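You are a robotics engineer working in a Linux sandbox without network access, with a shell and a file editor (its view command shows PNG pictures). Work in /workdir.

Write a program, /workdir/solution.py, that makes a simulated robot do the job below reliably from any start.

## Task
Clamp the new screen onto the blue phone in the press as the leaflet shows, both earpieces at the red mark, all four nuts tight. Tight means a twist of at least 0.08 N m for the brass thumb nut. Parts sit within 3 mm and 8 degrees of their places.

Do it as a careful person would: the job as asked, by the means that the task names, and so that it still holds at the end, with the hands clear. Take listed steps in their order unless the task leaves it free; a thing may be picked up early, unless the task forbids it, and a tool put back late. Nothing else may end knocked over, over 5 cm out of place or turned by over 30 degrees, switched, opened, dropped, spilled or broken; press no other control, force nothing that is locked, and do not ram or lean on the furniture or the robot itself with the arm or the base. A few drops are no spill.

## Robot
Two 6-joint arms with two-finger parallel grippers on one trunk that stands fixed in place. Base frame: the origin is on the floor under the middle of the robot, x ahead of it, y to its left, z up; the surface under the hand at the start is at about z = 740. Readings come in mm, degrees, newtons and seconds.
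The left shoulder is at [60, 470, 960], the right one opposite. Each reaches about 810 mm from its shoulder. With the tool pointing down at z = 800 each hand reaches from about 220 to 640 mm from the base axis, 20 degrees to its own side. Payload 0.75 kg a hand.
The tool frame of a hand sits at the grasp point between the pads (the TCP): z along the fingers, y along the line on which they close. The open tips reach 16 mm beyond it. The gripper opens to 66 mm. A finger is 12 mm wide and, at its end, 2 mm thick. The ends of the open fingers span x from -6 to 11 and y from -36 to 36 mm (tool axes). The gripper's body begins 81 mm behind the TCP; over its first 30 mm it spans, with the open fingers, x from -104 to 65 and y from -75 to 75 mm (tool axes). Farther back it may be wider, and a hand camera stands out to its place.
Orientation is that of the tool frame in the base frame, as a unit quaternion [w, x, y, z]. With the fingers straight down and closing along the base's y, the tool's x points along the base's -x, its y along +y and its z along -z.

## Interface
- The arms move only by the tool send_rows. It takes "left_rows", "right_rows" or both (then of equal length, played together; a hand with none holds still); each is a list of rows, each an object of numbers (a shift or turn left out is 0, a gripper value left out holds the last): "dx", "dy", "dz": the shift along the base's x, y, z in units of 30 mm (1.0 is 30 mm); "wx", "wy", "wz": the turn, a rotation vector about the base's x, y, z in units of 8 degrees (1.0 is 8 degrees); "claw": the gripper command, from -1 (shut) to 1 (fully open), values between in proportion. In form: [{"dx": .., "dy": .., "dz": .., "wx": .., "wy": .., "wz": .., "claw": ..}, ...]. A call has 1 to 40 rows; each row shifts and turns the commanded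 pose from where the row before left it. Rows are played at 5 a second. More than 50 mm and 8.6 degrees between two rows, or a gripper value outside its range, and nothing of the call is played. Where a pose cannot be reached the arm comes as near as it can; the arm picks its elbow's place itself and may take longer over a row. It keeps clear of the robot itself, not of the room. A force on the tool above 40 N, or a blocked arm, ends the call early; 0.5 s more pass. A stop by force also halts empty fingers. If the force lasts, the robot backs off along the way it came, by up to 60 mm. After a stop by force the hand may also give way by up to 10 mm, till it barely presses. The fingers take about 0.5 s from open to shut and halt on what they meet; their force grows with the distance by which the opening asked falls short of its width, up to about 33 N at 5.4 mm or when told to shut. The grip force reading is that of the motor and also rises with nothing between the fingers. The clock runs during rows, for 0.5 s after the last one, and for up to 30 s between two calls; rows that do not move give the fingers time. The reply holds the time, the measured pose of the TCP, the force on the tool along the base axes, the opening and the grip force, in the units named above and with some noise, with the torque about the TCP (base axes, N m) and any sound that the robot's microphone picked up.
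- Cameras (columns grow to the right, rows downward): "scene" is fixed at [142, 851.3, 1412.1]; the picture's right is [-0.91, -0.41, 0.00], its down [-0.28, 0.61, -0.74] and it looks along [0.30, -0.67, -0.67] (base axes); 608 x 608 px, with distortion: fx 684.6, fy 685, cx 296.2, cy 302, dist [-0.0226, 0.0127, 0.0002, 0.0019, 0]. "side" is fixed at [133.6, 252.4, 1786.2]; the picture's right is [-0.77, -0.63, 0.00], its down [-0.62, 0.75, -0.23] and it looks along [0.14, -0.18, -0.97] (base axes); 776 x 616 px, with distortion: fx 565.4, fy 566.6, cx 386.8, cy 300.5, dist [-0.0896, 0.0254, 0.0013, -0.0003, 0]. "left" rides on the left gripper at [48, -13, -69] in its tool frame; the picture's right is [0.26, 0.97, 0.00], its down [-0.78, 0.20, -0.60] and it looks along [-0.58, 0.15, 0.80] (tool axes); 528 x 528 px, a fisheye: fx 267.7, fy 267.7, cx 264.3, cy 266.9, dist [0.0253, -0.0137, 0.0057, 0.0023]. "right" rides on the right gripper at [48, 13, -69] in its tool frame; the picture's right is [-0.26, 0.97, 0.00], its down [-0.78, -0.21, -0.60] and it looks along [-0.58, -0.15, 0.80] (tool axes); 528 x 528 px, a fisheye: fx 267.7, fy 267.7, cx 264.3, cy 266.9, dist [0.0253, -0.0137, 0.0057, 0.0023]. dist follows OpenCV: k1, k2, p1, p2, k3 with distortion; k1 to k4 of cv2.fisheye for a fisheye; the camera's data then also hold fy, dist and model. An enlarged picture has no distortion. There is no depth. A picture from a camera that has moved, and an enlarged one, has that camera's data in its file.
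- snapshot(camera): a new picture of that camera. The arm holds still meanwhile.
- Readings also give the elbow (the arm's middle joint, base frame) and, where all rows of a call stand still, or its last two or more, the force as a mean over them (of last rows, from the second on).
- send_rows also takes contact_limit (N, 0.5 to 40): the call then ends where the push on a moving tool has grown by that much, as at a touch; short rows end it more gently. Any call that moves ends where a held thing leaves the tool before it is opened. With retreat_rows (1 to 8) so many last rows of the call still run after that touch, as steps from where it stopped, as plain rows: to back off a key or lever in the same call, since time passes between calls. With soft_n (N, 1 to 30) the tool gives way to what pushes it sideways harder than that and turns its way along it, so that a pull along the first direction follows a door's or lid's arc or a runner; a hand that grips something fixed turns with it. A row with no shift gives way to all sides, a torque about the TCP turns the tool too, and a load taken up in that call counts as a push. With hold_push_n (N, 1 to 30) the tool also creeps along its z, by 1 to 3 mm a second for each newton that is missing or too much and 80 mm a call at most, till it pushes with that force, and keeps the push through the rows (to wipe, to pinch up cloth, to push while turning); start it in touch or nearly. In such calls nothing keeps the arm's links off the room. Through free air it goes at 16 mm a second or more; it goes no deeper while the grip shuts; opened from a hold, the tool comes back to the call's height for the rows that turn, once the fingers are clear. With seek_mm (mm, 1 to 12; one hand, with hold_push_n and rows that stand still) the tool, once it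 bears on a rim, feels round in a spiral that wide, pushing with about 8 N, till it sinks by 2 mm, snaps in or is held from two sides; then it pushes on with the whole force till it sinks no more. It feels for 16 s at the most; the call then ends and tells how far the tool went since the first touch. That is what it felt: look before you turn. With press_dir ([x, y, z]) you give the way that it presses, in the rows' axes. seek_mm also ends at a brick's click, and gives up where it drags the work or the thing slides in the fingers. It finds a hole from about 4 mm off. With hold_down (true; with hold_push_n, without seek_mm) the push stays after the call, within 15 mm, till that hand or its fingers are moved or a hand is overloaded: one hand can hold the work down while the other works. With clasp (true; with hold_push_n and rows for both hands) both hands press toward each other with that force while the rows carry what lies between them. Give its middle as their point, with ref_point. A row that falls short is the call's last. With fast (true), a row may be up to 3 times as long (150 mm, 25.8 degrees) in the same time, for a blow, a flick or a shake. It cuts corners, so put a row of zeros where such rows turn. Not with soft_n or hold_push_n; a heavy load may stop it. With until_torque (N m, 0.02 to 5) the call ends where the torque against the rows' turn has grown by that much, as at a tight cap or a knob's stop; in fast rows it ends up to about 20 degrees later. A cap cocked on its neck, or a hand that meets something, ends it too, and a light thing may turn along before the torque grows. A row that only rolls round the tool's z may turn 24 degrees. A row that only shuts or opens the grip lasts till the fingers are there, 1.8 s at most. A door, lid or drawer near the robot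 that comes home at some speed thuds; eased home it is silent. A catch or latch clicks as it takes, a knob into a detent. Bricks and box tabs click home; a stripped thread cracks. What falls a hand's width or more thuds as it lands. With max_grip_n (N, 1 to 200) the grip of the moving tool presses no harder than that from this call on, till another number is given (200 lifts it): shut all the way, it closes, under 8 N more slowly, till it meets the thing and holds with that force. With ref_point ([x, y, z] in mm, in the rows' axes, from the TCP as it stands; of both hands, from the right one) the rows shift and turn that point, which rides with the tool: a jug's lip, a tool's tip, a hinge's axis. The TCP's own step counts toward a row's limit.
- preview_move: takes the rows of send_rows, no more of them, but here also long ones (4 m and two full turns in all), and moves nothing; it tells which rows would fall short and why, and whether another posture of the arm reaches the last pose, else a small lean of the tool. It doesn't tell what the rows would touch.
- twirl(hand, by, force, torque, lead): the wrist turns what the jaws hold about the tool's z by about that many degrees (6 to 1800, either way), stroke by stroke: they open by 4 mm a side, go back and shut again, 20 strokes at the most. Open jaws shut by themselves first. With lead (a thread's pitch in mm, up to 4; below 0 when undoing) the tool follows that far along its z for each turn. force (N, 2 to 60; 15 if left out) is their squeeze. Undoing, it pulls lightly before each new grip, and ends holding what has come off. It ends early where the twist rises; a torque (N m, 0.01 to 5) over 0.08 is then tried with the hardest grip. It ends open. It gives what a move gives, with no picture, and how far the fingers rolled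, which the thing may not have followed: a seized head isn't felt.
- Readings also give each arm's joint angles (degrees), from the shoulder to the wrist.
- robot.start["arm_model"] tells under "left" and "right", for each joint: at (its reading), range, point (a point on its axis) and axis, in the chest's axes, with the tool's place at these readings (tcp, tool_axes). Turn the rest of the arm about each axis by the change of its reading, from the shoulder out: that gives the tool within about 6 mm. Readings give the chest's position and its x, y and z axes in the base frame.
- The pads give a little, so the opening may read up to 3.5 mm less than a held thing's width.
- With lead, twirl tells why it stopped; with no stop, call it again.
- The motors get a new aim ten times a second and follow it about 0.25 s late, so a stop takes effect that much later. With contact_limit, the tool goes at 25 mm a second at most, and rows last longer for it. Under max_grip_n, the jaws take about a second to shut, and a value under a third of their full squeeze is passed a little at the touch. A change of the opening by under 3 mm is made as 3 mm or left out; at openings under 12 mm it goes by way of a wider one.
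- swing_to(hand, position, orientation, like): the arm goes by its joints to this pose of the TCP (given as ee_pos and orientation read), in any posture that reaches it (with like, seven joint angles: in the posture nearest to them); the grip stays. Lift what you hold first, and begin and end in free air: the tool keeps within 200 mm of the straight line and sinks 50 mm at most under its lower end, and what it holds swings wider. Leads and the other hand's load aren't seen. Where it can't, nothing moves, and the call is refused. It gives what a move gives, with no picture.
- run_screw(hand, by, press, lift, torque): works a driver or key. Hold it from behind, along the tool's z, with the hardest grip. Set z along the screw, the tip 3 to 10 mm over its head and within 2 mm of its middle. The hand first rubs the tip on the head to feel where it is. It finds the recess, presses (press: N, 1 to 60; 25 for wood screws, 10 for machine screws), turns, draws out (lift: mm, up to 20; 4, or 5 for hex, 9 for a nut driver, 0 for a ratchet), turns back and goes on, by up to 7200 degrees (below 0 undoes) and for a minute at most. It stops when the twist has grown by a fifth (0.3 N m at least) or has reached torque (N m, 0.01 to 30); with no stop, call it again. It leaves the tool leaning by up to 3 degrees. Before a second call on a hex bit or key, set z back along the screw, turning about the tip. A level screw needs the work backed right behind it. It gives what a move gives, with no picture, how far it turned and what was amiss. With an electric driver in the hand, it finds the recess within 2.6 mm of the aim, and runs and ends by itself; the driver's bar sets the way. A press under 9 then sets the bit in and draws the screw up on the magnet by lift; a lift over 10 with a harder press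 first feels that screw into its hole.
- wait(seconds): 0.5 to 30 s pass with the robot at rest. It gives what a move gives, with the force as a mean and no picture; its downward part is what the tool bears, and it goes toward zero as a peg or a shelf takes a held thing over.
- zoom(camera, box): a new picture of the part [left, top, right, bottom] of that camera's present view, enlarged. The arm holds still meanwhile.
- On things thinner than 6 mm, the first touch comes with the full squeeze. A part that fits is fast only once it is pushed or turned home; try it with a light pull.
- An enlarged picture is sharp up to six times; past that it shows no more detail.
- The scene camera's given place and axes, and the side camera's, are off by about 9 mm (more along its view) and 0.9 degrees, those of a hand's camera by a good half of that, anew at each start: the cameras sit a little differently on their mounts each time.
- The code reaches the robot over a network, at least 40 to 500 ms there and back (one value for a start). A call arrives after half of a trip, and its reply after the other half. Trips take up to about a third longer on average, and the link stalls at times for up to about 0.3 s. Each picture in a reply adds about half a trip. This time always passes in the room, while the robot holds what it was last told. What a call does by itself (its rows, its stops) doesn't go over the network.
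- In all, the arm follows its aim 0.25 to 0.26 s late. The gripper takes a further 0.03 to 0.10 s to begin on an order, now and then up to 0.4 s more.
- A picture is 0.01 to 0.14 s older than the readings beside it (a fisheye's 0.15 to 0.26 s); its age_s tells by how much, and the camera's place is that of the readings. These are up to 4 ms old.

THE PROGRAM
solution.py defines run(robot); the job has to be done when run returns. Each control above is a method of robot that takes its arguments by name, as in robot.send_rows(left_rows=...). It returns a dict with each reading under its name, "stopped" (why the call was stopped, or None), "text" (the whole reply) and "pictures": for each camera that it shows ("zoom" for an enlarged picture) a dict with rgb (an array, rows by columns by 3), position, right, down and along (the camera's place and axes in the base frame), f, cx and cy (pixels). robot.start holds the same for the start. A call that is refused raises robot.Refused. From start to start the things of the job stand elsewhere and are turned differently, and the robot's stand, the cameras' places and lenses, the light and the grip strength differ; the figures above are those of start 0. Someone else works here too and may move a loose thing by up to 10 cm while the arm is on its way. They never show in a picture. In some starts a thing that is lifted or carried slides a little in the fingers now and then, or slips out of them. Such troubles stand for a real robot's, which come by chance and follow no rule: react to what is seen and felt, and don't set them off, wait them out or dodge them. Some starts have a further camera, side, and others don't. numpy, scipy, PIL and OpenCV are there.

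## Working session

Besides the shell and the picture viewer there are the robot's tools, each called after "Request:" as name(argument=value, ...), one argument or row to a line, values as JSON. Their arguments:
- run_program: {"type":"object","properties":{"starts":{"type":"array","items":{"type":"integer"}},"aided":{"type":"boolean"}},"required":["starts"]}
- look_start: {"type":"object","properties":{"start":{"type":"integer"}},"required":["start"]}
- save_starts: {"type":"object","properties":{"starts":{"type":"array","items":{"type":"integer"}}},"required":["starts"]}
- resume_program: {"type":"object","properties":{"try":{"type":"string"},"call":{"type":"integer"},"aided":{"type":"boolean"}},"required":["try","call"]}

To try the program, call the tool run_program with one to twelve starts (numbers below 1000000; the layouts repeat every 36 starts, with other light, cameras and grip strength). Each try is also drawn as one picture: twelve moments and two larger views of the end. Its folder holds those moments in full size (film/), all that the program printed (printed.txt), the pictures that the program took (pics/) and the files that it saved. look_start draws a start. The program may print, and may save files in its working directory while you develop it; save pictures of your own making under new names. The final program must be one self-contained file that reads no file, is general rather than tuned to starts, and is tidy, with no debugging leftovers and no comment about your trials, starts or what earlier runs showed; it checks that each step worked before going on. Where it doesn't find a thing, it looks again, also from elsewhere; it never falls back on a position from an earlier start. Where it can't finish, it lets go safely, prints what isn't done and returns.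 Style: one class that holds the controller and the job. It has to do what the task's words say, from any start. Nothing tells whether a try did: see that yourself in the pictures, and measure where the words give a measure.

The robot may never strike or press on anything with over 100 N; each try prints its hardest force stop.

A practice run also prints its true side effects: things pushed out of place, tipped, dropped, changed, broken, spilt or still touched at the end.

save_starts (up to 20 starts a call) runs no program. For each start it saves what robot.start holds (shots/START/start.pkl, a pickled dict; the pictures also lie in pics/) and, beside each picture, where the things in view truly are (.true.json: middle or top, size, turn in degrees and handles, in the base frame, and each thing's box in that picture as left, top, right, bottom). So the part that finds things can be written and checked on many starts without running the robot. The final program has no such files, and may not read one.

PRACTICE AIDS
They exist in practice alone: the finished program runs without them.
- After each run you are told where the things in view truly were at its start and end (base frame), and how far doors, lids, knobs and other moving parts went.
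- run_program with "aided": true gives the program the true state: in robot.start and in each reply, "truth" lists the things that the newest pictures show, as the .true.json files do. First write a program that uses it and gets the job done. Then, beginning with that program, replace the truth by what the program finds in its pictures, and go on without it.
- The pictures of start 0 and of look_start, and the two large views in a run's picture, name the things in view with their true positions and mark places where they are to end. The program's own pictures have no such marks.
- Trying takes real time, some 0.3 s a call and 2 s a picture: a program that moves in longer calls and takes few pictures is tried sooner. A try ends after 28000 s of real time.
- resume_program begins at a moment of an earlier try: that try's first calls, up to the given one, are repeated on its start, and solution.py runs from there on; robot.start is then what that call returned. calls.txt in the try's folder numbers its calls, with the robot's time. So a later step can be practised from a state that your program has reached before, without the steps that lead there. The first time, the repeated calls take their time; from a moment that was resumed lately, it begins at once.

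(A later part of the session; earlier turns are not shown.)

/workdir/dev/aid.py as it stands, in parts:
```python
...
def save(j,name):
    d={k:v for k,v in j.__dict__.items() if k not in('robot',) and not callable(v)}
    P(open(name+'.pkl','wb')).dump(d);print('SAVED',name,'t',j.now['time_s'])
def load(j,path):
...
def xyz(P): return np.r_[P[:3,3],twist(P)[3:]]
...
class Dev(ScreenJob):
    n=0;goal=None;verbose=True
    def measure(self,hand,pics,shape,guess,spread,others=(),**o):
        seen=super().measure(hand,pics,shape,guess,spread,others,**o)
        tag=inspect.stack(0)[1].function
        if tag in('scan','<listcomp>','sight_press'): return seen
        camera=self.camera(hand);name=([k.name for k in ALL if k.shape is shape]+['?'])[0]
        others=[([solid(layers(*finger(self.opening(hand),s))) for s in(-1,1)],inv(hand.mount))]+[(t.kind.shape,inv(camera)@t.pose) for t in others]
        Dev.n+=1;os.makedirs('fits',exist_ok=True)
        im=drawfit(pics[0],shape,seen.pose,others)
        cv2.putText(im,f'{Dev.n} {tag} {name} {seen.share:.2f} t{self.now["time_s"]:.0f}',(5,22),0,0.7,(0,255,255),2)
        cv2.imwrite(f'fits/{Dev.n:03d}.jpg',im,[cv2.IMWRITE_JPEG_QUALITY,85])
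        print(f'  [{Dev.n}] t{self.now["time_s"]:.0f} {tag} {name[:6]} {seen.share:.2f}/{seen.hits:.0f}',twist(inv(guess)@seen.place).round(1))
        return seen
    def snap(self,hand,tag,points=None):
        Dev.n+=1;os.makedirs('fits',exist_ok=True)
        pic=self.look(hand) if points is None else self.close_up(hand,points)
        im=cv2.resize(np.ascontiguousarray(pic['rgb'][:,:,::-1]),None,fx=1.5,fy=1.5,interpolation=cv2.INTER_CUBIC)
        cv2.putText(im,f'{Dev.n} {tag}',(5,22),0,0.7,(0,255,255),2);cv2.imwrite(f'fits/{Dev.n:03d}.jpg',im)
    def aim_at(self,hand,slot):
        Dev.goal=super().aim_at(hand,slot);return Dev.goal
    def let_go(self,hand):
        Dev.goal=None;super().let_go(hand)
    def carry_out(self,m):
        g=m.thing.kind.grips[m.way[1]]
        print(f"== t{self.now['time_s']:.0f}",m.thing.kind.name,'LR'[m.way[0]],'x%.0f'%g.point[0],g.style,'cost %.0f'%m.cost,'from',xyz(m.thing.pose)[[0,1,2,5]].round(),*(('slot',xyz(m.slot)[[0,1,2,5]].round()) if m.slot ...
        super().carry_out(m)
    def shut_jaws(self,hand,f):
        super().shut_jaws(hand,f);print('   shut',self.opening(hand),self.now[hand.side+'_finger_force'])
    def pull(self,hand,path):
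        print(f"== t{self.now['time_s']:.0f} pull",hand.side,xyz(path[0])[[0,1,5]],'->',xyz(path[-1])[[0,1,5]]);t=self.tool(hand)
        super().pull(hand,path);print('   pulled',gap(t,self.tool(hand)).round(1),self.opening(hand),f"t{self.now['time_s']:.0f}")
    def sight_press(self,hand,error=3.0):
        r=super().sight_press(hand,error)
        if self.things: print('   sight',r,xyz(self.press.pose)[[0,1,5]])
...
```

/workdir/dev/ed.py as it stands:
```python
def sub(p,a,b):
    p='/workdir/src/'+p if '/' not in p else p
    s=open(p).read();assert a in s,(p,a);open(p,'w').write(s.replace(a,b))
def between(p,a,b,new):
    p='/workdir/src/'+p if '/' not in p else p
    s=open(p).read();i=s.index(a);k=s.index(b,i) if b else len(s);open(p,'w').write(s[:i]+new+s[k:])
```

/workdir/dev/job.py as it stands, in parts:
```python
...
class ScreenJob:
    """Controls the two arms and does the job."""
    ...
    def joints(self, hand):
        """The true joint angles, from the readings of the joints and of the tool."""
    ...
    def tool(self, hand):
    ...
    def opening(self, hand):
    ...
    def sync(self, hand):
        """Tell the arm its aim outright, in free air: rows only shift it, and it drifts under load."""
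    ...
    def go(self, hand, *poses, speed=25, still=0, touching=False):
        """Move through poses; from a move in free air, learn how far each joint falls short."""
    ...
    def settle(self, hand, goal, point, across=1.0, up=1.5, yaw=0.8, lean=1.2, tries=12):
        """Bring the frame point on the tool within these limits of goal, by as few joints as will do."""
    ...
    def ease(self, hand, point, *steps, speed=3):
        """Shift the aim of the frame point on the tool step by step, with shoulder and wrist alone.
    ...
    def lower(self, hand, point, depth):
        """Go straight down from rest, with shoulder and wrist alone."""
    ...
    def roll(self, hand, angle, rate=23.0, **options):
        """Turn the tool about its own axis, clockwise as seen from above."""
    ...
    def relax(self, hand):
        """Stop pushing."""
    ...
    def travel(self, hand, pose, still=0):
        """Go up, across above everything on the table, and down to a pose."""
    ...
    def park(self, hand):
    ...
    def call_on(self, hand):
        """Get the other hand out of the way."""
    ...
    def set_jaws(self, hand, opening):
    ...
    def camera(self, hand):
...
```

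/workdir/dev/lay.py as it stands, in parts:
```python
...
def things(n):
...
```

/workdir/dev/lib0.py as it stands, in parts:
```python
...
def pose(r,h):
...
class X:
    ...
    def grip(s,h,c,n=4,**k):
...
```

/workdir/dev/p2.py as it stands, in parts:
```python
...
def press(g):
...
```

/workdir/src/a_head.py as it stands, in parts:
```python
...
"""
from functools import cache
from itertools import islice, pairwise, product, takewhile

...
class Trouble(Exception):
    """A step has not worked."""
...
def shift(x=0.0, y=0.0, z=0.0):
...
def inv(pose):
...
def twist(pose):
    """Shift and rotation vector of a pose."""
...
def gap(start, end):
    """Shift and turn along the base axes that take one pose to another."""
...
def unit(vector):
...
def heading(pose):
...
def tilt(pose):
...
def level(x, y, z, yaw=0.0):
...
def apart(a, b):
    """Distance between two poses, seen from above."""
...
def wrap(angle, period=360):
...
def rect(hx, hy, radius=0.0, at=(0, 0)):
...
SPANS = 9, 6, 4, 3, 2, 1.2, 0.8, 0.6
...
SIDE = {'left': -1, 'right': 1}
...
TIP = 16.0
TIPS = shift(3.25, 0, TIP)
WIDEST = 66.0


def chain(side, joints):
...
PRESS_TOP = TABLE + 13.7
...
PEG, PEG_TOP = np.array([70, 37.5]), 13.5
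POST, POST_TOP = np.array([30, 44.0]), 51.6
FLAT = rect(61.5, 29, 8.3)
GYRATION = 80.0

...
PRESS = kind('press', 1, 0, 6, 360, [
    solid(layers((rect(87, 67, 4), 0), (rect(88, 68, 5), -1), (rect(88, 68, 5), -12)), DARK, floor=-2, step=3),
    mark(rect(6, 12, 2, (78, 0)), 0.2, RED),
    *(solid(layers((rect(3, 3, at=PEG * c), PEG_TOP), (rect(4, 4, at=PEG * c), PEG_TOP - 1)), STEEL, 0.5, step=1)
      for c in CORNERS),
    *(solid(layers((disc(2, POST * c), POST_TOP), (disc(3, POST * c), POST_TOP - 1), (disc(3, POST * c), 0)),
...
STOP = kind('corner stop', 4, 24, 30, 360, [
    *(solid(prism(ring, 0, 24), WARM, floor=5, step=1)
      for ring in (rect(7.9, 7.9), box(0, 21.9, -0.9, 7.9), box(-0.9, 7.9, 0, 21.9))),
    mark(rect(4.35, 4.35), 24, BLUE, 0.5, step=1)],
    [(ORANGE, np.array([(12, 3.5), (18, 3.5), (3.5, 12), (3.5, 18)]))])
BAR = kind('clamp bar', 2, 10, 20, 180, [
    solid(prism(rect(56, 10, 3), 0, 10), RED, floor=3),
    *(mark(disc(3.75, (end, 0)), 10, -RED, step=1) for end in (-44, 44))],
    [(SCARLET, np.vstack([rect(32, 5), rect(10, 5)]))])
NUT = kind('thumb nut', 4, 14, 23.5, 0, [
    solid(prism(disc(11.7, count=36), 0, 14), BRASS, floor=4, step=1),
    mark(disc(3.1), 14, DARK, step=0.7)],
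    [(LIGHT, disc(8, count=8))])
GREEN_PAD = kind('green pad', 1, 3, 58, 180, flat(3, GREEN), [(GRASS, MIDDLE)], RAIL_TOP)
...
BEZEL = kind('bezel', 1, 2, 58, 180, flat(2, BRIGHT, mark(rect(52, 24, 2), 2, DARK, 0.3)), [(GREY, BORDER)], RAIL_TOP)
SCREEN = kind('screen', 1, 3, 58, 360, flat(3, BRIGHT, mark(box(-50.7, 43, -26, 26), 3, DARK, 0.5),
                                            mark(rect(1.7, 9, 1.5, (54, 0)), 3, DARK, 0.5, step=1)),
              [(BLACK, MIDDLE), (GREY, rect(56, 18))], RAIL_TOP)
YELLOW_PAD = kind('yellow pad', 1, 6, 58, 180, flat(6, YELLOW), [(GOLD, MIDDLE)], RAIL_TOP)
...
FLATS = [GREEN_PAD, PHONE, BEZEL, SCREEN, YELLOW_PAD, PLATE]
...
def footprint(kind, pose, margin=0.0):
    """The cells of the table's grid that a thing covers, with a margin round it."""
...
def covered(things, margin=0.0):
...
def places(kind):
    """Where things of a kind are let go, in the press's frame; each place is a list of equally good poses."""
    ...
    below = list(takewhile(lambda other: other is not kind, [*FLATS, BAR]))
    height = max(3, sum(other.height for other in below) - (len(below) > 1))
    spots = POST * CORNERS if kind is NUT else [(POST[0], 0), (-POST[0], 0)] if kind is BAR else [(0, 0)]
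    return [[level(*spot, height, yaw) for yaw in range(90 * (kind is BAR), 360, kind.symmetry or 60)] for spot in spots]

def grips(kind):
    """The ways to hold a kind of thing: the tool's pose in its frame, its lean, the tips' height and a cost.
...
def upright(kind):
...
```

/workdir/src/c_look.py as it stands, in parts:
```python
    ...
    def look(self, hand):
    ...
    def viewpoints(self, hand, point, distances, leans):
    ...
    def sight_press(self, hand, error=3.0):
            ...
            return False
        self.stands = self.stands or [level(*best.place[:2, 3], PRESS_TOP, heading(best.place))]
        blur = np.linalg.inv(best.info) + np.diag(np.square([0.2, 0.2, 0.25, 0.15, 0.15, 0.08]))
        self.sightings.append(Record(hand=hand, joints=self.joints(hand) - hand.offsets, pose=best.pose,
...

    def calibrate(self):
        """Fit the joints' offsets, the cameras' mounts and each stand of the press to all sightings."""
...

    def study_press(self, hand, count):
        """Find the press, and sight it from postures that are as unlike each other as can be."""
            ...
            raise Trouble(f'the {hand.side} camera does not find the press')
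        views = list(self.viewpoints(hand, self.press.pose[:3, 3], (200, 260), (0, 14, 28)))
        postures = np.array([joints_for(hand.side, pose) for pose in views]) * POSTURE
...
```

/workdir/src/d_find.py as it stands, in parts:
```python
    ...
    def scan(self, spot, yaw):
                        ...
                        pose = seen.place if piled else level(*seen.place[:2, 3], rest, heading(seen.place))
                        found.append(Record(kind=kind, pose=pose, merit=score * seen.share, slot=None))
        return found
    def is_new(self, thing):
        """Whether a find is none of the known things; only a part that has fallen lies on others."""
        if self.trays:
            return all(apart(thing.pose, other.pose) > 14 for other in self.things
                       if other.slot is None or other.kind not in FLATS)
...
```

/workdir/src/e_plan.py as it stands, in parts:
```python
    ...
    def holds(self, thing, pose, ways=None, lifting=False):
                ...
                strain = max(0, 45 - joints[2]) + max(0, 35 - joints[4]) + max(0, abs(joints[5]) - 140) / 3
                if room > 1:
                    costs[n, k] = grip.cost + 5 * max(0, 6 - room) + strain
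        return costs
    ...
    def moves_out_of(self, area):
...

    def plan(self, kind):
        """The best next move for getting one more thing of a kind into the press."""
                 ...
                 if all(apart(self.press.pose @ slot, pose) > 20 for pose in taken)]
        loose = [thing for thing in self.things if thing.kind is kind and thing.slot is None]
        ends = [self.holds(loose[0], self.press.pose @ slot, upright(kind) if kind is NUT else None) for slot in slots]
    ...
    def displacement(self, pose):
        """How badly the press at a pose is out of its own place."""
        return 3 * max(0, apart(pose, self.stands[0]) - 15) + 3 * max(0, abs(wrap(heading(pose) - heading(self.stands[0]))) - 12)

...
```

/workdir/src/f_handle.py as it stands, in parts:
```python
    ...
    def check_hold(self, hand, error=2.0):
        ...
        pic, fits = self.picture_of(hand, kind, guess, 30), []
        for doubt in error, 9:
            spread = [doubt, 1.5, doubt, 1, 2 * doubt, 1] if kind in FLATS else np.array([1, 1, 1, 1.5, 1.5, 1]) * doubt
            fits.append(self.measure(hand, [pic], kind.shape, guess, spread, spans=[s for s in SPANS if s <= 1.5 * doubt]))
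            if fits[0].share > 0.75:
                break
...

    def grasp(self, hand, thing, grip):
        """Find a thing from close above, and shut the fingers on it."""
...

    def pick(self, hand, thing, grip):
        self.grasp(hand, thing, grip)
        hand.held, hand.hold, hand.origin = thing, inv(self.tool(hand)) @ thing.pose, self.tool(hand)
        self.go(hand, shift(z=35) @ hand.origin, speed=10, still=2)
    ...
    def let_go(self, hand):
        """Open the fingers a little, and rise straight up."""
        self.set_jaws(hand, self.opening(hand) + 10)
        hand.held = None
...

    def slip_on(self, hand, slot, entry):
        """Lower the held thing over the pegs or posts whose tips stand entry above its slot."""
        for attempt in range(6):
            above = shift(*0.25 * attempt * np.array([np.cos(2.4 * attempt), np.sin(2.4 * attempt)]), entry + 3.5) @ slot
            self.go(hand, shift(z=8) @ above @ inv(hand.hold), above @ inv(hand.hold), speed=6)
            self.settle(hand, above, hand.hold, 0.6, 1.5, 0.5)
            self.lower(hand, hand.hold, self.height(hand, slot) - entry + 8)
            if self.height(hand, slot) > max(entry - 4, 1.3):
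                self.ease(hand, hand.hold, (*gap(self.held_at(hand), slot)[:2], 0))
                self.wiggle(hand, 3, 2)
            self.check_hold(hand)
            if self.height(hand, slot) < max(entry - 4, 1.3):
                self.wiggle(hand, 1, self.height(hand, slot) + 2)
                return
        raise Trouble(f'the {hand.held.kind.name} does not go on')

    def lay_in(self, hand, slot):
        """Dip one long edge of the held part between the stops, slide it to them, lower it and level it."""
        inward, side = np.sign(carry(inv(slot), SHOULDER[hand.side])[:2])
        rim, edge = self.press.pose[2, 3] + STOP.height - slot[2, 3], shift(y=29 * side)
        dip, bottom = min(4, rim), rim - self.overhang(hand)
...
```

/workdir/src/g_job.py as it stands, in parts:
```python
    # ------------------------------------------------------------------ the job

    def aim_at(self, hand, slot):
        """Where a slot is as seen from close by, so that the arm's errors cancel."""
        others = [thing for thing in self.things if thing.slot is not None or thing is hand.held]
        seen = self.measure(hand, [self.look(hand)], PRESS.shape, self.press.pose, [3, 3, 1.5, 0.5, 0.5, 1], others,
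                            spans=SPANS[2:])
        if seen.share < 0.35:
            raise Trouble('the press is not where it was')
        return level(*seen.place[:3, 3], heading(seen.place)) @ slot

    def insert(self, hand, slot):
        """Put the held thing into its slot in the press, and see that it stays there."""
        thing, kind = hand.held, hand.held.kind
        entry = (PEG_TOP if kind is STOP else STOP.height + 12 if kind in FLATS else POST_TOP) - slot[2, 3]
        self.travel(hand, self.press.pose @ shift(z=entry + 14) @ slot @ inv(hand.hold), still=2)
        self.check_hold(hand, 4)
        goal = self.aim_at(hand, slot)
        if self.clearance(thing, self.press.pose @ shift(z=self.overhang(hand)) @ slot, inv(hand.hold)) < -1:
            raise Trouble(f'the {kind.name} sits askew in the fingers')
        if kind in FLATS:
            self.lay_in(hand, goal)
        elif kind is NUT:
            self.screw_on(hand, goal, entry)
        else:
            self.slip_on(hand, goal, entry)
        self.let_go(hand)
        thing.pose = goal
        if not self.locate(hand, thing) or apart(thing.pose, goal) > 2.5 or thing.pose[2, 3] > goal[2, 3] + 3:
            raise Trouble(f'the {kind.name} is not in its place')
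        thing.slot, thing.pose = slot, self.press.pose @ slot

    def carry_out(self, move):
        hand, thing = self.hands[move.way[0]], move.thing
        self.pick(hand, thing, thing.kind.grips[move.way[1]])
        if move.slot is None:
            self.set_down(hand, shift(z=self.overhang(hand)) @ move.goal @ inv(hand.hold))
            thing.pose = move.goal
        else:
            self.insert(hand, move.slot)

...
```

```bash
cd /workdir && PYTHONPATH=dev python3 - <<'E'
from ed import *
sub('a_head.py',"FLAT = rect(61.5, 29, 8.3)\n","THREAD_START, THREAD_END = 48.0, 42.0\nFLAT = rect(61.5, 29, 8.3)\n")
sub('a_head.py',"WIDEST = 66.0\n","WIDEST = 66.0\nSTROKE = 160.0\n")
sub('a_head.py',"    height = max(3, sum(other.height for other in below) - (len(below) > 1))\n","    height = THREAD_START if kind is NUT else max(3, sum(other.height for other in below) - (len(below) > 1))\n")
sub('e_plan.py',"""                if room > 1:
""","""                if thing.kind is NUT and not lifting:
                    strain += max(0, SIDE[hand.side] * joints[5]) / 5
                if room > 1:
""")
sub('e_plan.py',"return 3 * max(0, apart(pose, self.stands[0]) - 15) + 3 * max(0, abs(wrap(heading(pose) - heading(self.stands[0]))) - 12)","return 3 * max(0, apart(pose, self.stands[0]) - 30) + 3 * max(0, abs(wrap(heading(pose) - heading(self.stands[0]))) - 18)")
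between('e_plan.py',"    def plan(self, kind)","        loose = [",'''    def free_slots(self, kind):
        taken = [thing.slot for thing in self.things if thing.kind is kind and thing.slot is not None]
        return [slot for place in places(kind) for slot in place if all(apart(slot, other) > 20 for other in taken)]

    def plan(self, kind):
        """The best next move for getting one more thing of a kind into the press."""
        slots = self.free_slots(kind)
''')
sub('c_look.py',"        self.stands = self.stands or [level(*best.place[:2, 3], PRESS_TOP, heading(best.place))]\n","        if not self.stands or self.things:\n            self.note_press(best.place)\n")
sub('c_look.py',"    def calibrate(self):",'''    def note_press(self, place):
        """Give the press a new stand if it is seen well away from its last one."""
        place = level(*place[:2, 3], PRESS_TOP, heading(place))
        if not self.stands or np.abs(gap(place, self.stands[-1]) / [4, 4, 1, 1, 1, 2.5]).max() > 1:
            self.stands.append(place)
            self.calibrate()

    def calibrate(self):''')
between('c_look.py',"    def study_press","        views = list(self.viewpoints(hand, self.press",'''    def find_press(self, hand):
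        spots = [stand[:2, 3] for stand in self.stands[-1:]] + [(460, 60), (460, -60), (380, 160), (380, -160), (560, 0)]
        if not any(self.view(hand, spot) and self.sight_press(hand, 15) for spot in spots):
            raise Trouble(f'the {hand.side} camera does not find the press')

    def study_press(self, hand, count):
        """Find the press, and sight it from postures that are as unlike each other as can be."""
        self.find_press(hand)
''')
between('f_handle.py',"    def grasp","    def pick",'''    def straddle(self, hand, thing, grip):
        """Find a thing from close above, and bring the open fingers down round it."""
        kind = thing.kind
        self.call_on(hand)
        self.set_jaws(hand, WIDEST)
        self.travel(hand, shift(z=40) @ thing.pose @ grip.pose, still=2)
        if not self.locate(hand, thing):
            raise Trouble(f'the {kind.name} is not where it was')
        if kind.width + 14 < WIDEST:
            self.set_jaws(hand, kind.width + 14)
        goal = thing.pose @ grip.pose
        above = shift(z=kind.height + 4 - grip.tips) @ goal
        self.go(hand, above)
        self.settle(hand, above @ TIPS, TIPS, across=1.5, up=3, yaw=1.5, lean=1.5, tries=5)
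        self.go(hand, goal, speed=10)
        self.settle(hand, goal @ TIPS, TIPS, across=1.0, up=1.2, yaw=0.8, tries=6)
        if kind.height - grip.tips < 4:
            self.lower(hand, TIPS, 2.5)

    def grasp(self, hand, kind):
        self.shut_jaws(hand, 14 if kind in (GREEN_PAD, BEZEL, SCREEN, YELLOW_PAD) else 200)
        if abs(self.opening(hand) - kind.width + 1) > 3:
            raise Trouble(f'the fingers have missed the {kind.name}')

''')
sub('f_handle.py',"        self.grasp(hand, thing, grip)\n","        self.straddle(hand, thing, grip)\n        self.grasp(hand, thing.kind)\n")
sub('f_handle.py',"    def pull(self",'''    def stroke(self, hand, way, **options):
        """Roll the wrist to one end of its range; return the twist against it there."""
        self.roll(hand, way * STROKE - SIDE[hand.side] * hand.aim[5], **options)
        return way * self.now[hand.side + '_moment'][2]

    def wrench(self, hand):
        """Turn the gripped nut on by one stroke, or a little beyond where it resists; return the twist there."""
        try:
            self.stroke(hand, 1, until_torque=0.05)
            return 0.0
        except Trouble:
            twists = []
            while len(twists) < 4 and self.opening(hand) > NUT.width - 2:
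                self.roll(hand, 2.5)
                twists.append(self.now[hand.side + '_moment'][2])
            return np.mean(twists[1:]) if len(twists) == 4 else 0.0

    def run_down(self, hand, nut):
        """Screw the straddled nut down till its twist lies well above the wrist's own friction."""
        friction, foot = [], shift(z=TIP + 3)
        for _ in range(14):
            friction.append(self.stroke(hand, -1))
            if not self.locate(hand, nut, 3):
                raise Trouble('the nut is not on its post')
            self.settle(hand, shift(*gap(self.tool(hand) @ foot, nut.pose)[:3]) @ self.tool(hand) @ foot, foot, 0.8, 1.5, 5, 2, 4)
            self.grasp(hand, NUT)
            twist_felt = self.wrench(hand)
            self.relax(hand)
            if twist_felt > np.median(friction) + 0.11 and nut.pose[2, 3] < PRESS_TOP + THREAD_END + 3.5:
                return
            self.set_jaws(hand, NUT.width + 14)
        raise Trouble('the nut does not get tight')

    def pull(self''')
open('/workdir/src/g_job.py','w').write('''
    # ------------------------------------------------------------------ the job

    def aim_at(self, hand, slot):
        """Where a slot is as seen from close by, so that the arm's errors cancel."""
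        others, pic = [thing for thing in self.things if thing.slot is not None or thing is hand.held], self.look(hand)
        near, far = (self.measure(hand, [pic], PRESS.shape, self.press.pose, [error, error, 1.5, 0.5, 0.5, error / 3],
                                  others, spans=[span for span in SPANS if span <= error]) for error in (4, 9))
        seen = far if far.share > near.share + 0.15 else near
        if seen.share < 0.35:
            raise Trouble('the press is not where it was')
        self.note_press(seen.place)
        return level(*seen.place[:3, 3], heading(seen.place)) @ slot

    def insert(self, hand, slot):
        """Put the held thing into its slot in the press, and see that it stays there."""
        thing, kind = hand.held, hand.held.kind
        entry = (PEG_TOP if kind is STOP else STOP.height + 12 if kind in FLATS else POST_TOP) - slot[2, 3]
        self.travel(hand, self.press.pose @ shift(z=entry + 14) @ slot @ inv(hand.hold), still=2)
        self.check_hold(hand, 4)
        goal = self.aim_at(hand, slot)
        if self.clearance(thing, self.press.pose @ shift(z=self.overhang(hand)) @ slot, inv(hand.hold)) < -1:
            raise Trouble(f'the {kind.name} sits askew in the fingers')
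        if kind in FLATS:
            self.lay_in(hand, goal)
        else:
            self.slip_on(hand, goal, entry)
        if kind is NUT:
            hand.held, thing.slot = None, slot
            self.stroke(hand, 1)
        self.let_go(hand)
        thing.pose, thing.slot = goal, None
        if not self.locate(hand, thing) or apart(thing.pose, goal) > 2.5 or thing.pose[2, 3] > goal[2, 3] + 3:
            raise Trouble(f'the {kind.name} is not in its place')
        thing.slot, thing.pose = slot, self.press.pose @ slot

    def carry_out(self, move):
        hand, thing = self.hands[move.way[0]], move.thing
        self.pick(hand, thing, thing.kind.grips[move.way[1]])
        if move.slot is None:
            self.set_down(hand, shift(z=self.overhang(hand)) @ move.goal @ inv(hand.hold))
            thing.pose = move.goal
        else:
            self.insert(hand, move.slot)

    def get_clear(self, hand):
        """Put back what the hand still holds, or else just let go."""
        self.relax(hand)
        if hand.held and self.opening(hand) > hand.held.kind.width - 4:
            self.set_down(hand, shift(z=2) @ hand.origin)
        else:
            self.let_go(hand)

    def recover(self, hand, thing):
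        """Get clear after trouble, and find the press and the thing again."""
        held = hand.held
        self.get_clear(hand)
        last_seen = self.tool(hand) if held else thing.pose
        self.set_jaws(hand, WIDEST)
        self.find_press(hand)
        if thing is not self.press and thing.slot is None:
            self.things.remove(thing)
            self.find_parts(last_seen)
            found = self.things[-1]
            for slot in self.free_slots(found.kind):
                miss = twist(inv(self.press.pose @ slot) @ found.pose) / [2.5, 2.5, 3, 3, 3, 4]
                if np.abs(miss[:2] if found.kind is NUT else miss).max() < 1:
                    found.slot, found.pose = slot, self.press.pose @ slot

    def attempt(self, hand, thing, step, *arguments):
        """Take a step in which a hand works on a thing; tell whether it has worked."""
        try:
            step(*arguments)
            return True
        except Trouble as trouble:
            print(f'{trouble}; looking again')
            self.recover(hand, thing)
            return False

    def make(self, move):
        self.attempt(self.hands[move.way[0]], move.thing, self.carry_out, move)

    def all_of(self, kind):
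        return [thing for thing in self.things if thing.kind is kind]

    def fit_all(self, kind):
        """Get all things of a kind into the press."""
        for _ in range(10 * kind.count):
            if all(thing.slot is not None for thing in self.all_of(kind)):
                return
            self.make(self.plan(kind))
        raise Trouble(f'the {kind.name} cannot be fitted')

    def tighten(self, hand, nut, grip):
        self.straddle(hand, nut, grip)
        self.run_down(hand, nut)
        self.let_go(hand)
        nut.slot = level(*nut.slot[:2, 3], THREAD_END)
        nut.pose = self.press.pose @ nut.slot

    def loose_nuts(self):
        return [nut for nut in self.all_of(NUT) if nut.slot is None or nut.slot[2, 3] > THREAD_END]

    def tighten_all(self):
        for attempt in range(10):
            if not self.loose_nuts():
                return
            nut = self.loose_nuts()[attempt % len(self.loose_nuts())]
            costs = self.holds(nut, nut.pose, upright(NUT))
            if costs:
                n, k = min(costs, key=costs.get)
                self.attempt(self.hands[n], nut, self.tighten, self.hands[n], nut, NUT.grips[k])
        raise Trouble('not all nuts are tight')

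    def tug(self, pull):
        self.straddle(pull.hand, pull.thing, pull.grip)
        self.grasp(pull.hand, pull.thing.kind)
        self.pull(pull.hand, pull.path)
        self.let_go(pull.hand)
        self.find_press(pull.hand)

    def shift_press(self, handles, badness):
        """Pull the press by these handles till its place is good enough, clearing its way first."""
        for _ in range(16):
            pulls = self.plan_pulls(handles, badness)
            if not pulls:
                return
            area = np.any([footprint(PRESS, pose, 15) for pull in pulls for pose in pull.path[1:]], axis=0)
            moves = self.moves_out_of(area)
            if moves:
                self.make(min(moves, key=lambda move: move.cost))
            else:
                self.attempt(pulls[0].hand, self.press, self.tug, pulls[0])

    def prepare(self):
        """Calibrate both arms on the press, find the parts, and bring the press within reach."""
        for hand in self.hands:
            self.sync(hand)
        for hand in reversed(self.hands):
            self.call_on(hand)
            self.study_press(hand, 6)
        self.find_parts()
        self.shift_press([self.press], self.awkwardness)

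    def steps(self):
        return [('finding the press and the parts', self.prepare),
                *((f'fitting the {kind.name}' + 's' * (kind.count > 1), partial(self.fit_all, kind))
                  for kind in (STOP, *FLATS, BAR, NUT)),
                ('tightening the nuts', self.tighten_all),
                ('putting the press back', lambda: self.shift_press(self.all_of(BAR), self.displacement))]

    def work(self):
        steps = self.steps()
        try:
            while steps:
                steps[0][1]()
                steps.pop(0)
            print('The screen is clamped onto the phone, and all four nuts are tight.')
        except (Trouble, self.robot.Refused) as trouble:
            print(f"Stopped because {trouble}. Not done: {', '.join(name for name, _ in steps)}.")
        for hand in self.hands:
            with suppress(Trouble, self.robot.Refused):
                if hand.held or self.tool(hand)[2, 3] < PRESS_TOP + POST_TOP + TIP + 10:
                    self.get_clear(hand)
                self.park(hand)


def run(robot):
    ScreenJob(robot).work()
''')
sub('a_head.py',"from functools import cache\n","from contextlib import suppress\nfrom functools import cache, partial\n")
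sub('f_handle.py','''        """Open the fingers a little, and rise straight up."""
''','''        """Open the fingers a little, and rise straight up."""
''')
E
python3 - <<'E'
s=open('/workdir/dev/aid.py').read()
s=s.replace("print('SAVED',name,'t',j.now['time_s'])","print('SAVED',name,'t',j.now['time_s'],'call',j.calls)")
s=s.replace("    n=0;goal=None;verbose=True\n",'''    n=0;goal=None;verbose=True
    def __init__(self,robot):
        self.calls=0;me=self
        class Proxy:
            start=robot.start;Refused=robot.Refused
            def __getattr__(s,name):
                def f(**k):
                    me.calls+=1;return getattr(robot,name)(**k)
                return f
        super().__init__(Proxy())
    def keep(self,tag):
        self.state_no=getattr(self,'state_no',0)+1;save(self,f'c{self.calls}')
    def make(self,m):
        self.keep('');super().make(m)
    def tighten(self,hand,nut,grip):
        self.keep('');print(f"== t{self.now['time_s']:.0f} tighten",hand.side,xyz(nut.slot)[:3]);super().tighten(hand,nut,grip)
    def tug(self,pull):
        self.keep('');super().tug(pull)
    def wrench(self,hand):
        r=super().wrench(hand);print(f"   wrench {r:.2f} q6 {self.joints(hand)[5]:.0f}",self.now[hand.side+'_moment'][2],self.opening(hand));return r
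    def stroke(self,hand,way,**o):
        r=super().stroke(hand,way,**o)
        if way<0: print('   back',r)
        return r
    def find_parts(self,last_seen=None):
        super().find_parts(last_seen)
        if last_seen is not None: print('   found',self.things[-1].kind.name,xyz(self.things[-1].pose).round(1),round(self.things[-1].merit,2))
    def resume(self,path,call=None):
        load(self,path)
        if call: self.calls=call
        steps=ScreenJob.steps(self)
        self.steps=lambda: ([('shift',lambda:self.shift_press([self.press],self.awkwardness))] if all(t.slot is None for t in self.things) else [])+steps[1:]
''')
s=s.replace("if tag in('scan','<listcomp>','sight_press'): return seen","if tag in('scan','<listcomp>','sight_press'): return seen\n        if tag=='<genexpr>':\n            if spread[0]>5 : return seen\n            tag='aim_at'")
open('/workdir/dev/aid.py','w').write(s)
E
cat > dev/full.py <<'E'
import sys; sys.path.insert(0,'/workdir/dev')
from aid import *
def run(robot):
    j=Dev(robot)
    #RESUME
    try: j.work()
    except Exception:
        import traceback;traceback.print_exc(file=sys.stdout)
    print('END t',j.now['time_s'],'calls',j.calls)
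    print('\n'*3000)
E
cat > dev/mk.sh <<'E'
#!/bin/bash
# mk.sh [RUNDIR STATE [CALL]]
cd /workdir; python3 dev/build.py
if [ -n "$1" ]; then sed "s|#RESUME|j.resume('/workdir/runs/$1/$2.pkl',${3:-None})|" dev/full.py > solution.py; else cp dev/full.py solution.py; fi
E
chmod +x dev/mk.sh; grep -n "520 \|521 " runs/038_start7/calls.txt; dev/mk.sh 038_start7 bars 521; python3 -c "
import sys;sys.path.insert(0,'/workdir/dev')
import aid"
```

```text
520:520 967.4 s send_rows
521:521 967.6 s snapshot
```

Request:
resume_program(
  try="038_start7",
  call=521,
)

```text
start 7: the program ran to its end; ended at 1336 s after 195 calls; force stops 0; side effects: none; picture: runs/043_start7/film.png
truly, at the start (base frame, mm): screen press middle [473.0, -2.0, 772.0], turned -93.0 degrees; orange corner stop middle [347.0, -40.0, 752.0], turned 169.0 degrees; orange corner stop middle [377.0, 113.0, 752.0], turned -52.0 degrees; orange corner stop middle [321.0, 309.0, 752.0], turned 36.0 degrees; orange corner stop middle [294.0, 223.0, 752.0], turned 6.0 degrees; green rubber pad middle [563.0, 316.0, 754.0], turned -110.0 degrees; open blue phone middle [533.0, 235.0, 757.0], turned -110.0 degrees; white screen bezel middle [503.0, 154.0, 754.0], turned -110.0 degrees; new phone screen middle [558.0, -184.0, 754.0], turned -100.0 degrees; yellow rubber pad middle [544.0, -269.0, 756.0], turned -100.0 degrees; pressure plate middle [529.0, -354.0, 758.0], turned -100.0 degrees; red clamp bar middle [285.0, -10.0, 745.0], turned 80.0 degrees; red clamp bar middle [294.0, -319.0, 745.0], turned 127.0 degrees; brass thumb nut middle [368.0, -105.0, 747.0], turned 0.0 degrees; brass thumb nut middle [386.0, -167.0, 747.0], turned -23.0 degrees; brass thumb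 nut middle [301.0, -176.0, 747.0], turned -63.0 degrees
truly, at the end (base frame, mm): screen press middle [413.0, 9.0, 772.0], turned -96.0 degrees; orange corner stop middle [472.0, -28.0, 766.0], turned -95.0 degrees; orange corner stop middle [354.0, 47.0, 766.0], turned 85.0 degrees; orange corner stop middle [479.0, 33.0, 766.0], turned -8.0 degrees; orange corner stop middle [347.0, -14.0, 766.0], turned 173.0 degrees; green rubber pad middle [413.0, 9.0, 755.0], turned 84.0 degrees; open blue phone middle [413.0, 10.0, 761.0], turned -97.0 degrees; white screen bezel middle [413.0, 9.0, 765.0], turned 84.0 degrees; new phone screen middle [413.0, 9.0, 767.0], turned -97.0 degrees; yellow rubber pad middle [413.0, 10.0, 772.0], turned -96.0 degrees; pressure plate middle [412.0, 8.0, 779.0], turned -97.0 degrees; red clamp bar middle [383.0, 13.0, 789.0], turned 83.0 degrees; red clamp bar middle [443.0, 6.0, 789.0], turned 83.0 degrees; brass thumb nut middle [668.0, 34.0, 752.0], turned -8.0 degrees; brass thumb nut middle [438.0, -38.0, 808.0], turned 121.0 degrees; brass thumb nut middle [378.0, -31.0, 808.0], turned 104.0 degrees
```

```bash
cd /workdir && grep -v '^$' $(ls -d runs/*/ | tail -1)printed.txt | grep -v "shut\|back" | cut -c1-150
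```

```text
SAVED c521 t 967.4 call 521
== t967 thumb nut R x-0 (3, 90, 0) cost 10 from [ 389. -168.  740.    0.] slot [ 30. -44.  48.   0.]
  [1] t978 locate thumb  0.99/87 [-0.  -0.1  0.7  0.   0.  -2.3]
  [2] t989 check_hold thumb  0.89/56 [ 0.3 -0.8  0.5 -0.4  0.6 -0.1]
  [3] t994 check_hold thumb  0.92/63 [ 0.   0.6 -0.6  0.7  0.2 -1.2]
  [4] t994 aim_at press 0.64/62 [-0.5 -0.2  0.2  0.1  0.1  0.1]
     settle  [ 0.2  0.1  6.4  0.2 -0.2 -0.2] [-3. -6.  1.]
     lower   [ 2.6  2.8  3.2  0.8 -0.7 -0.2] [ 2.  1. 10.]
     wiggle  [-0.1 -0.1 -0.  -0.1  0.3 -0.3] [ 0. -1.  7.]
  [5] t1010 check_hold thumb  0.96/63 [-0.  -0.6 -0.3  0.4  0.7 -0.4]
     wiggle  [-0.  -0.7 -0.3  0.3  1.  -0.6] [1. 2. 9.]
  [6] t1020 locate thumb  0.93/84 [ 0.8  0.6  0.1 -0.  -0.   3.2]
SAVED c552 t 1019.9 call 552
== t1020 thumb nut R x-0 (3, 90, 0) cost 10 from [ 304. -177.  740.   -0.] slot [-30. -44.  48.   0.]
  [7] t1031 locate thumb  0.99/89 [-0.8 -0.1  1.3 -0.   0.   1. ]
  [8] t1044 check_hold thumb  0.77/51 [ 0.1  0.3 -1.1 -3.2  1.9 -1. ]
  [9] t1049 check_hold thumb  0.94/65 [-0.5 -0.5  0.7  2.8 -0.3 -1.8]
  [10] t1049 aim_at press 0.74/55 [ 0.2  0.4 -0.  -0.1  0.  -0. ]
     settle  [-0.3 -0.5  7.4  0.2  0.2 -0.1] [ 1.  1. -6.]
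     lower   [-0.3  1.5  3.9  0.7  0.1  0. ] [-2. -3. 10.]
     wiggle  [ 0.1  4.   3.4  0.8 -0.2  0.6] [ 2.  1. 10.]
  [11] t1060 check_hold thumb  0.98/60 [ 0.3  0.4 -0.7 -2.7 -0.4  0.4]
     settle  [-0.2  0.5  7.5  0.2 -0.3  0.3] [-1. -1.  2.]
     lower   [-0.1  0.9  2.   0.2 -0.2  0.2] [-1. -3.  8.]
     wiggle  [-0.5  1.1 -0.5  0.1  0.1  0. ] [-7. -9.  9.]
  [12] t1075 check_hold thumb  1.00/55 [ 0.2 -1.4  0.2  0.9  0.8 -0.4]
     wiggle  [-0.2 -0.3 -0.4  1.   0.8 -0.4] [ -8. -10.  10.]
  [13] t1084 locate thumb  0.97/89 [ 0.3  0.3  0.1  0.   0.1 -2.2]
SAVED c590 t 1084.4 call 590
== t1084 thumb nut R x-0 (3, 90, 0) cost 46 from [ 378. -332.  740.    1.] to [270.  75.   0.]
  [14] t1097 locate thumb  0.94/85 [-0.8 -0.4  0.9  0.1 -0.  -1.3]
  [15] t1111 check_hold thumb  0.91/61 [-0.1 -0.  -0.7 -0.3  0.3 -1.2]
SAVED c610 t 1124.0 call 610
== t1124 thumb nut L x0 (3, 270, 0) cost 10 from [270.  75. 740.   0.] slot [30. 44. 48. 60.]
  [16] t1138 locate thumb  0.97/88 [ 0.9  0.8  0.7 -0.  -0.   3.1]
  [17] t1146 check_hold thumb  0.95/59 [ 0.6  0.5  0.2  0.6 -0.5 -0.5]
  [18] t1152 check_hold thumb  0.93/58 [-0.3  0.3  0.1  0.7  1.  -0.1]
  [19] t1152 aim_at press 0.97/97 [ 0.8  0.3  0.1 -0.6  0.2 -0.1]
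     settle  [ 0.1  0.1  7.7 -0.1  0.4  0.2] [ 13. -14.  -4.]
     lower   [-0.3 -0.1  0.9 -0.   0.2  0.2] [-11.  12.   6.]
  [20] t1161 check_hold thumb  0.93/52 [ 0.4  1.  -0.4  0.4 -0.4  0. ]
     wiggle  [ 0.   0.9  0.3  0.7 -0.3  0.2] [ 1.  1. 11.]
  [21] t1171 locate thumb  0.93/84 [-0.6 -0.4  0.2  0.  -0.   2.5]
SAVED c636 t 1171.3 call 636
== t1171 thumb nut R x-0 (3, 90, 0) cost 53 from [ 370. -106.  740.   -0.] to [270.  75.   0.]
  [22] t1190 locate thumb  0.97/87 [-0.1 -0.7  1.2 -0.  -0.  -1.9]
  [23] t1206 check_hold thumb  0.90/59 [ 1.1  1.1  1.1 -0.1 -0.9 -0.4]
SAVED c659 t 1217.3 call 659
== t1217 thumb nut L x0 (3, 270, 0) cost 10 from [270.  75. 740.   0.] slot [-30.  44.  48.  60.]
  [24] t1231 locate thumb  0.98/89 [-1.   0.1  0.6 -0.  -0.   3.3]
  [25] t1239 check_hold thumb  0.99/55 [ 0.8  0.9  0.6  0.8 -1.2 -0.6]
  [26] t1244 check_hold thumb  0.94/52 [ 0.2  0.1  0.1  0.1 -0.6 -1. ]
  [27] t1244 aim_at press 1.00/90 [ 0.3  0.1  0.5  0.   0.1 -0.1]
     settle  [ 0.   0.2  7.2 -0.2 -0.2  0.3] [ 4. -6. -4.]
     lower   [ 0.3 -1.5  3.4 -0.6 -0.2  0.3] [-6.  7. 10.]
     wiggle  [ 0.2 -3.1  2.4 -0.4  0.1  0.6] [-0.  0. 12.]
  [28] t1258 check_hold thumb  1.00/55 [ 0.1 -0.3 -1.3  6.5  0.8 -0.4]
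     wiggle  [ 0.3 -4.3 -0.3  5.9  0.9  0.2] [-5.  7. 11.]
  [29] t1268 locate thumb  0.16/15 [-2.6 -4.  -0.1 -0.   0.  -0.4]
the thumb nut is not in its place; looking again
   sight True [416.64   7.91  -6.65]
   found thumb nut [383.3 -49.3 775.2 -19.4   1.3  -2.2] 0.58
SAVED c698 t 1290.4 call 698
== t1290 thumb nut L x-0 (3, 90, 0) cost 10 from [383. -49. 775.  -2.] slot [-30.  44.  48.   0.]
  [30] t1298 locate thumb  0.00/0 [ 0.  0.  0.  0. -0. -0.]
the thumb nut is not where it was; looking again
   sight True [416.86   7.64  -6.69]
   found thumb nut [503.   45.8 735.7   1.2   0.    0. ] 0.81
END t 1336.0 calls 716
```

```bash
cd /workdir && PYTHONPATH=dev python3 - <<'E'
from ed import *
between('f_handle.py',"    def slip_on","    def lay_in",'''    def slip_on(self, hand, slot, entry):
        """Lower the held thing over the pegs or posts whose tips stand entry above its slot."""
        sunk, loose = max(entry - 4, 1.4), 1 if hand.held.kind is NUT else 2
        for attempt in range(8):
            above = shift(*0.2 * attempt * np.array([np.cos(2.4 * attempt), np.sin(2.4 * attempt)]), entry + 3.5) @ slot
            self.go(hand, shift(z=8) @ above @ inv(hand.hold), above @ inv(hand.hold), speed=6)
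            self.settle(hand, above, hand.hold, 0.6, 1.5, 0.5 if hand.held.kind.symmetry else 9)
            self.lower(hand, hand.hold, self.height(hand, slot) - entry + min(8, entry + 1))
            if self.height(hand, slot) > sunk:
                self.ease(hand, hand.hold, (*gap(self.held_at(hand), slot)[:2], 0))
                self.wiggle(hand, 2 + loose / 2, 2)
            if self.height(hand, slot) < sunk:
                self.wiggle(hand, 1, self.height(hand, slot) + loose)
            self.check_hold(hand)
            held = self.held_at(hand)
            if self.height(hand, slot) < sunk and apart(held, slot) < 1.7 * loose and tilt(held) < 4.5 * loose:
                return
        raise Trouble(f'the {hand.held.kind.name} does not go on')

''')
between('f_handle.py',"        for doubt in error, 9:","            fits.append(",'''        for doubt in error, 9:
            lean = 0.7 if kind is NUT and not fits else 1.5 * doubt
            spread = [doubt, 1.5, doubt, 1, lean, 1] if kind in FLATS else [doubt, doubt, doubt, lean, lean, doubt]
''')
sub('g_job.py',"""        if kind is NUT:
            hand.held, thing.slot = None, slot
            self.stroke(hand, 1)
        self.let_go(hand)
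        thing.pose, thing.slot = goal, None
""","""        self.let_go(hand)
        thing.pose = goal
""")
sub('e_plan.py',"""                if thing.kind is NUT and not lifting:
                    strain += max(0, SIDE[hand.side] * joints[5]) / 5
""","")
sub('d_find.py',"merit=score * seen.share, slot=None))","merit=score * seen.share, slot=None, eye=camera[:3, 3]))")
between('d_find.py',"        if self.trays:\n            return all(apart","    def find_parts",'''        if not self.trays:
            return (footprint(thing.kind, thing.pose) & covered([self.press, *self.things])).sum() <= 5
        sight = unit(thing.pose[:3, 3] - thing.eye)
        return thing.pose[2, 3] > TABLE - 4 and all(
            np.linalg.norm(np.cross(other.pose[:3, 3] - thing.eye, sight)) > 14
            for other in self.things if other.slot is None or other.kind not in FLATS)

''')
E
dev/mk.sh 043_start7 c659; grep -n "^659 " runs/043_start7/calls.txt
```

```text
659:659 1217.3 s send_rows
```

Request:
resume_program(
  try="043_start7",
  call=659,
)

```text
start 7: the program ran to its end; ended at 1989 s after 435 calls; force stops 0; side effects: none; picture: runs/044_start7/film.png
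truly, at the start (base frame, mm): screen press middle [473.0, -2.0, 772.0], turned -93.0 degrees; orange corner stop middle [347.0, -40.0, 752.0], turned 169.0 degrees; orange corner stop middle [377.0, 113.0, 752.0], turned -52.0 degrees; orange corner stop middle [321.0, 309.0, 752.0], turned 36.0 degrees; orange corner stop middle [294.0, 223.0, 752.0], turned 6.0 degrees; green rubber pad middle [563.0, 316.0, 754.0], turned -110.0 degrees; open blue phone middle [533.0, 235.0, 757.0], turned -110.0 degrees; white screen bezel middle [503.0, 154.0, 754.0], turned -110.0 degrees; new phone screen middle [558.0, -184.0, 754.0], turned -100.0 degrees; yellow rubber pad middle [544.0, -269.0, 756.0], turned -100.0 degrees; pressure plate middle [529.0, -354.0, 758.0], turned -100.0 degrees; red clamp bar middle [285.0, -10.0, 745.0], turned 80.0 degrees; red clamp bar middle [294.0, -319.0, 745.0], turned 127.0 degrees; brass thumb nut middle [368.0, -105.0, 747.0], turned 0.0 degrees; brass thumb nut middle [386.0, -167.0, 747.0], turned -23.0 degrees; brass thumb nut middle [301.0, -176.0, 747.0], turned -63.0 degrees
truly, at the end (base frame, mm): screen press middle [411.0, 7.0, 772.0], turned -96.0 degrees; orange corner stop middle [471.0, -30.0, 766.0], turned -95.0 degrees; orange corner stop middle [352.0, 45.0, 766.0], turned 85.0 degrees; orange corner stop middle [477.0, 31.0, 766.0], turned -8.0 degrees; orange corner stop middle [345.0, -16.0, 766.0], turned 174.0 degrees; green rubber pad middle [411.0, 7.0, 755.0], turned 84.0 degrees; open blue phone middle [411.0, 8.0, 761.0], turned -96.0 degrees; white screen bezel middle [411.0, 7.0, 765.0], turned 84.0 degrees; new phone screen middle [411.0, 7.0, 767.0], turned -96.0 degrees; yellow rubber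 pad middle [411.0, 8.0, 771.0], turned -96.0 degrees; pressure plate middle [411.0, 7.0, 779.0], turned -96.0 degrees; red clamp bar middle [382.0, 11.0, 789.0], turned 84.0 degrees; red clamp bar middle [442.0, 5.0, 789.0], turned 84.0 degrees; brass thumb nut middle [385.0, 58.0, 807.0], turned -156.0 degrees; brass thumb nut middle [437.0, -40.0, 803.0], turned -37.0 degrees; brass thumb nut middle [377.0, -33.0, 803.0], turned -45.0 degrees
```

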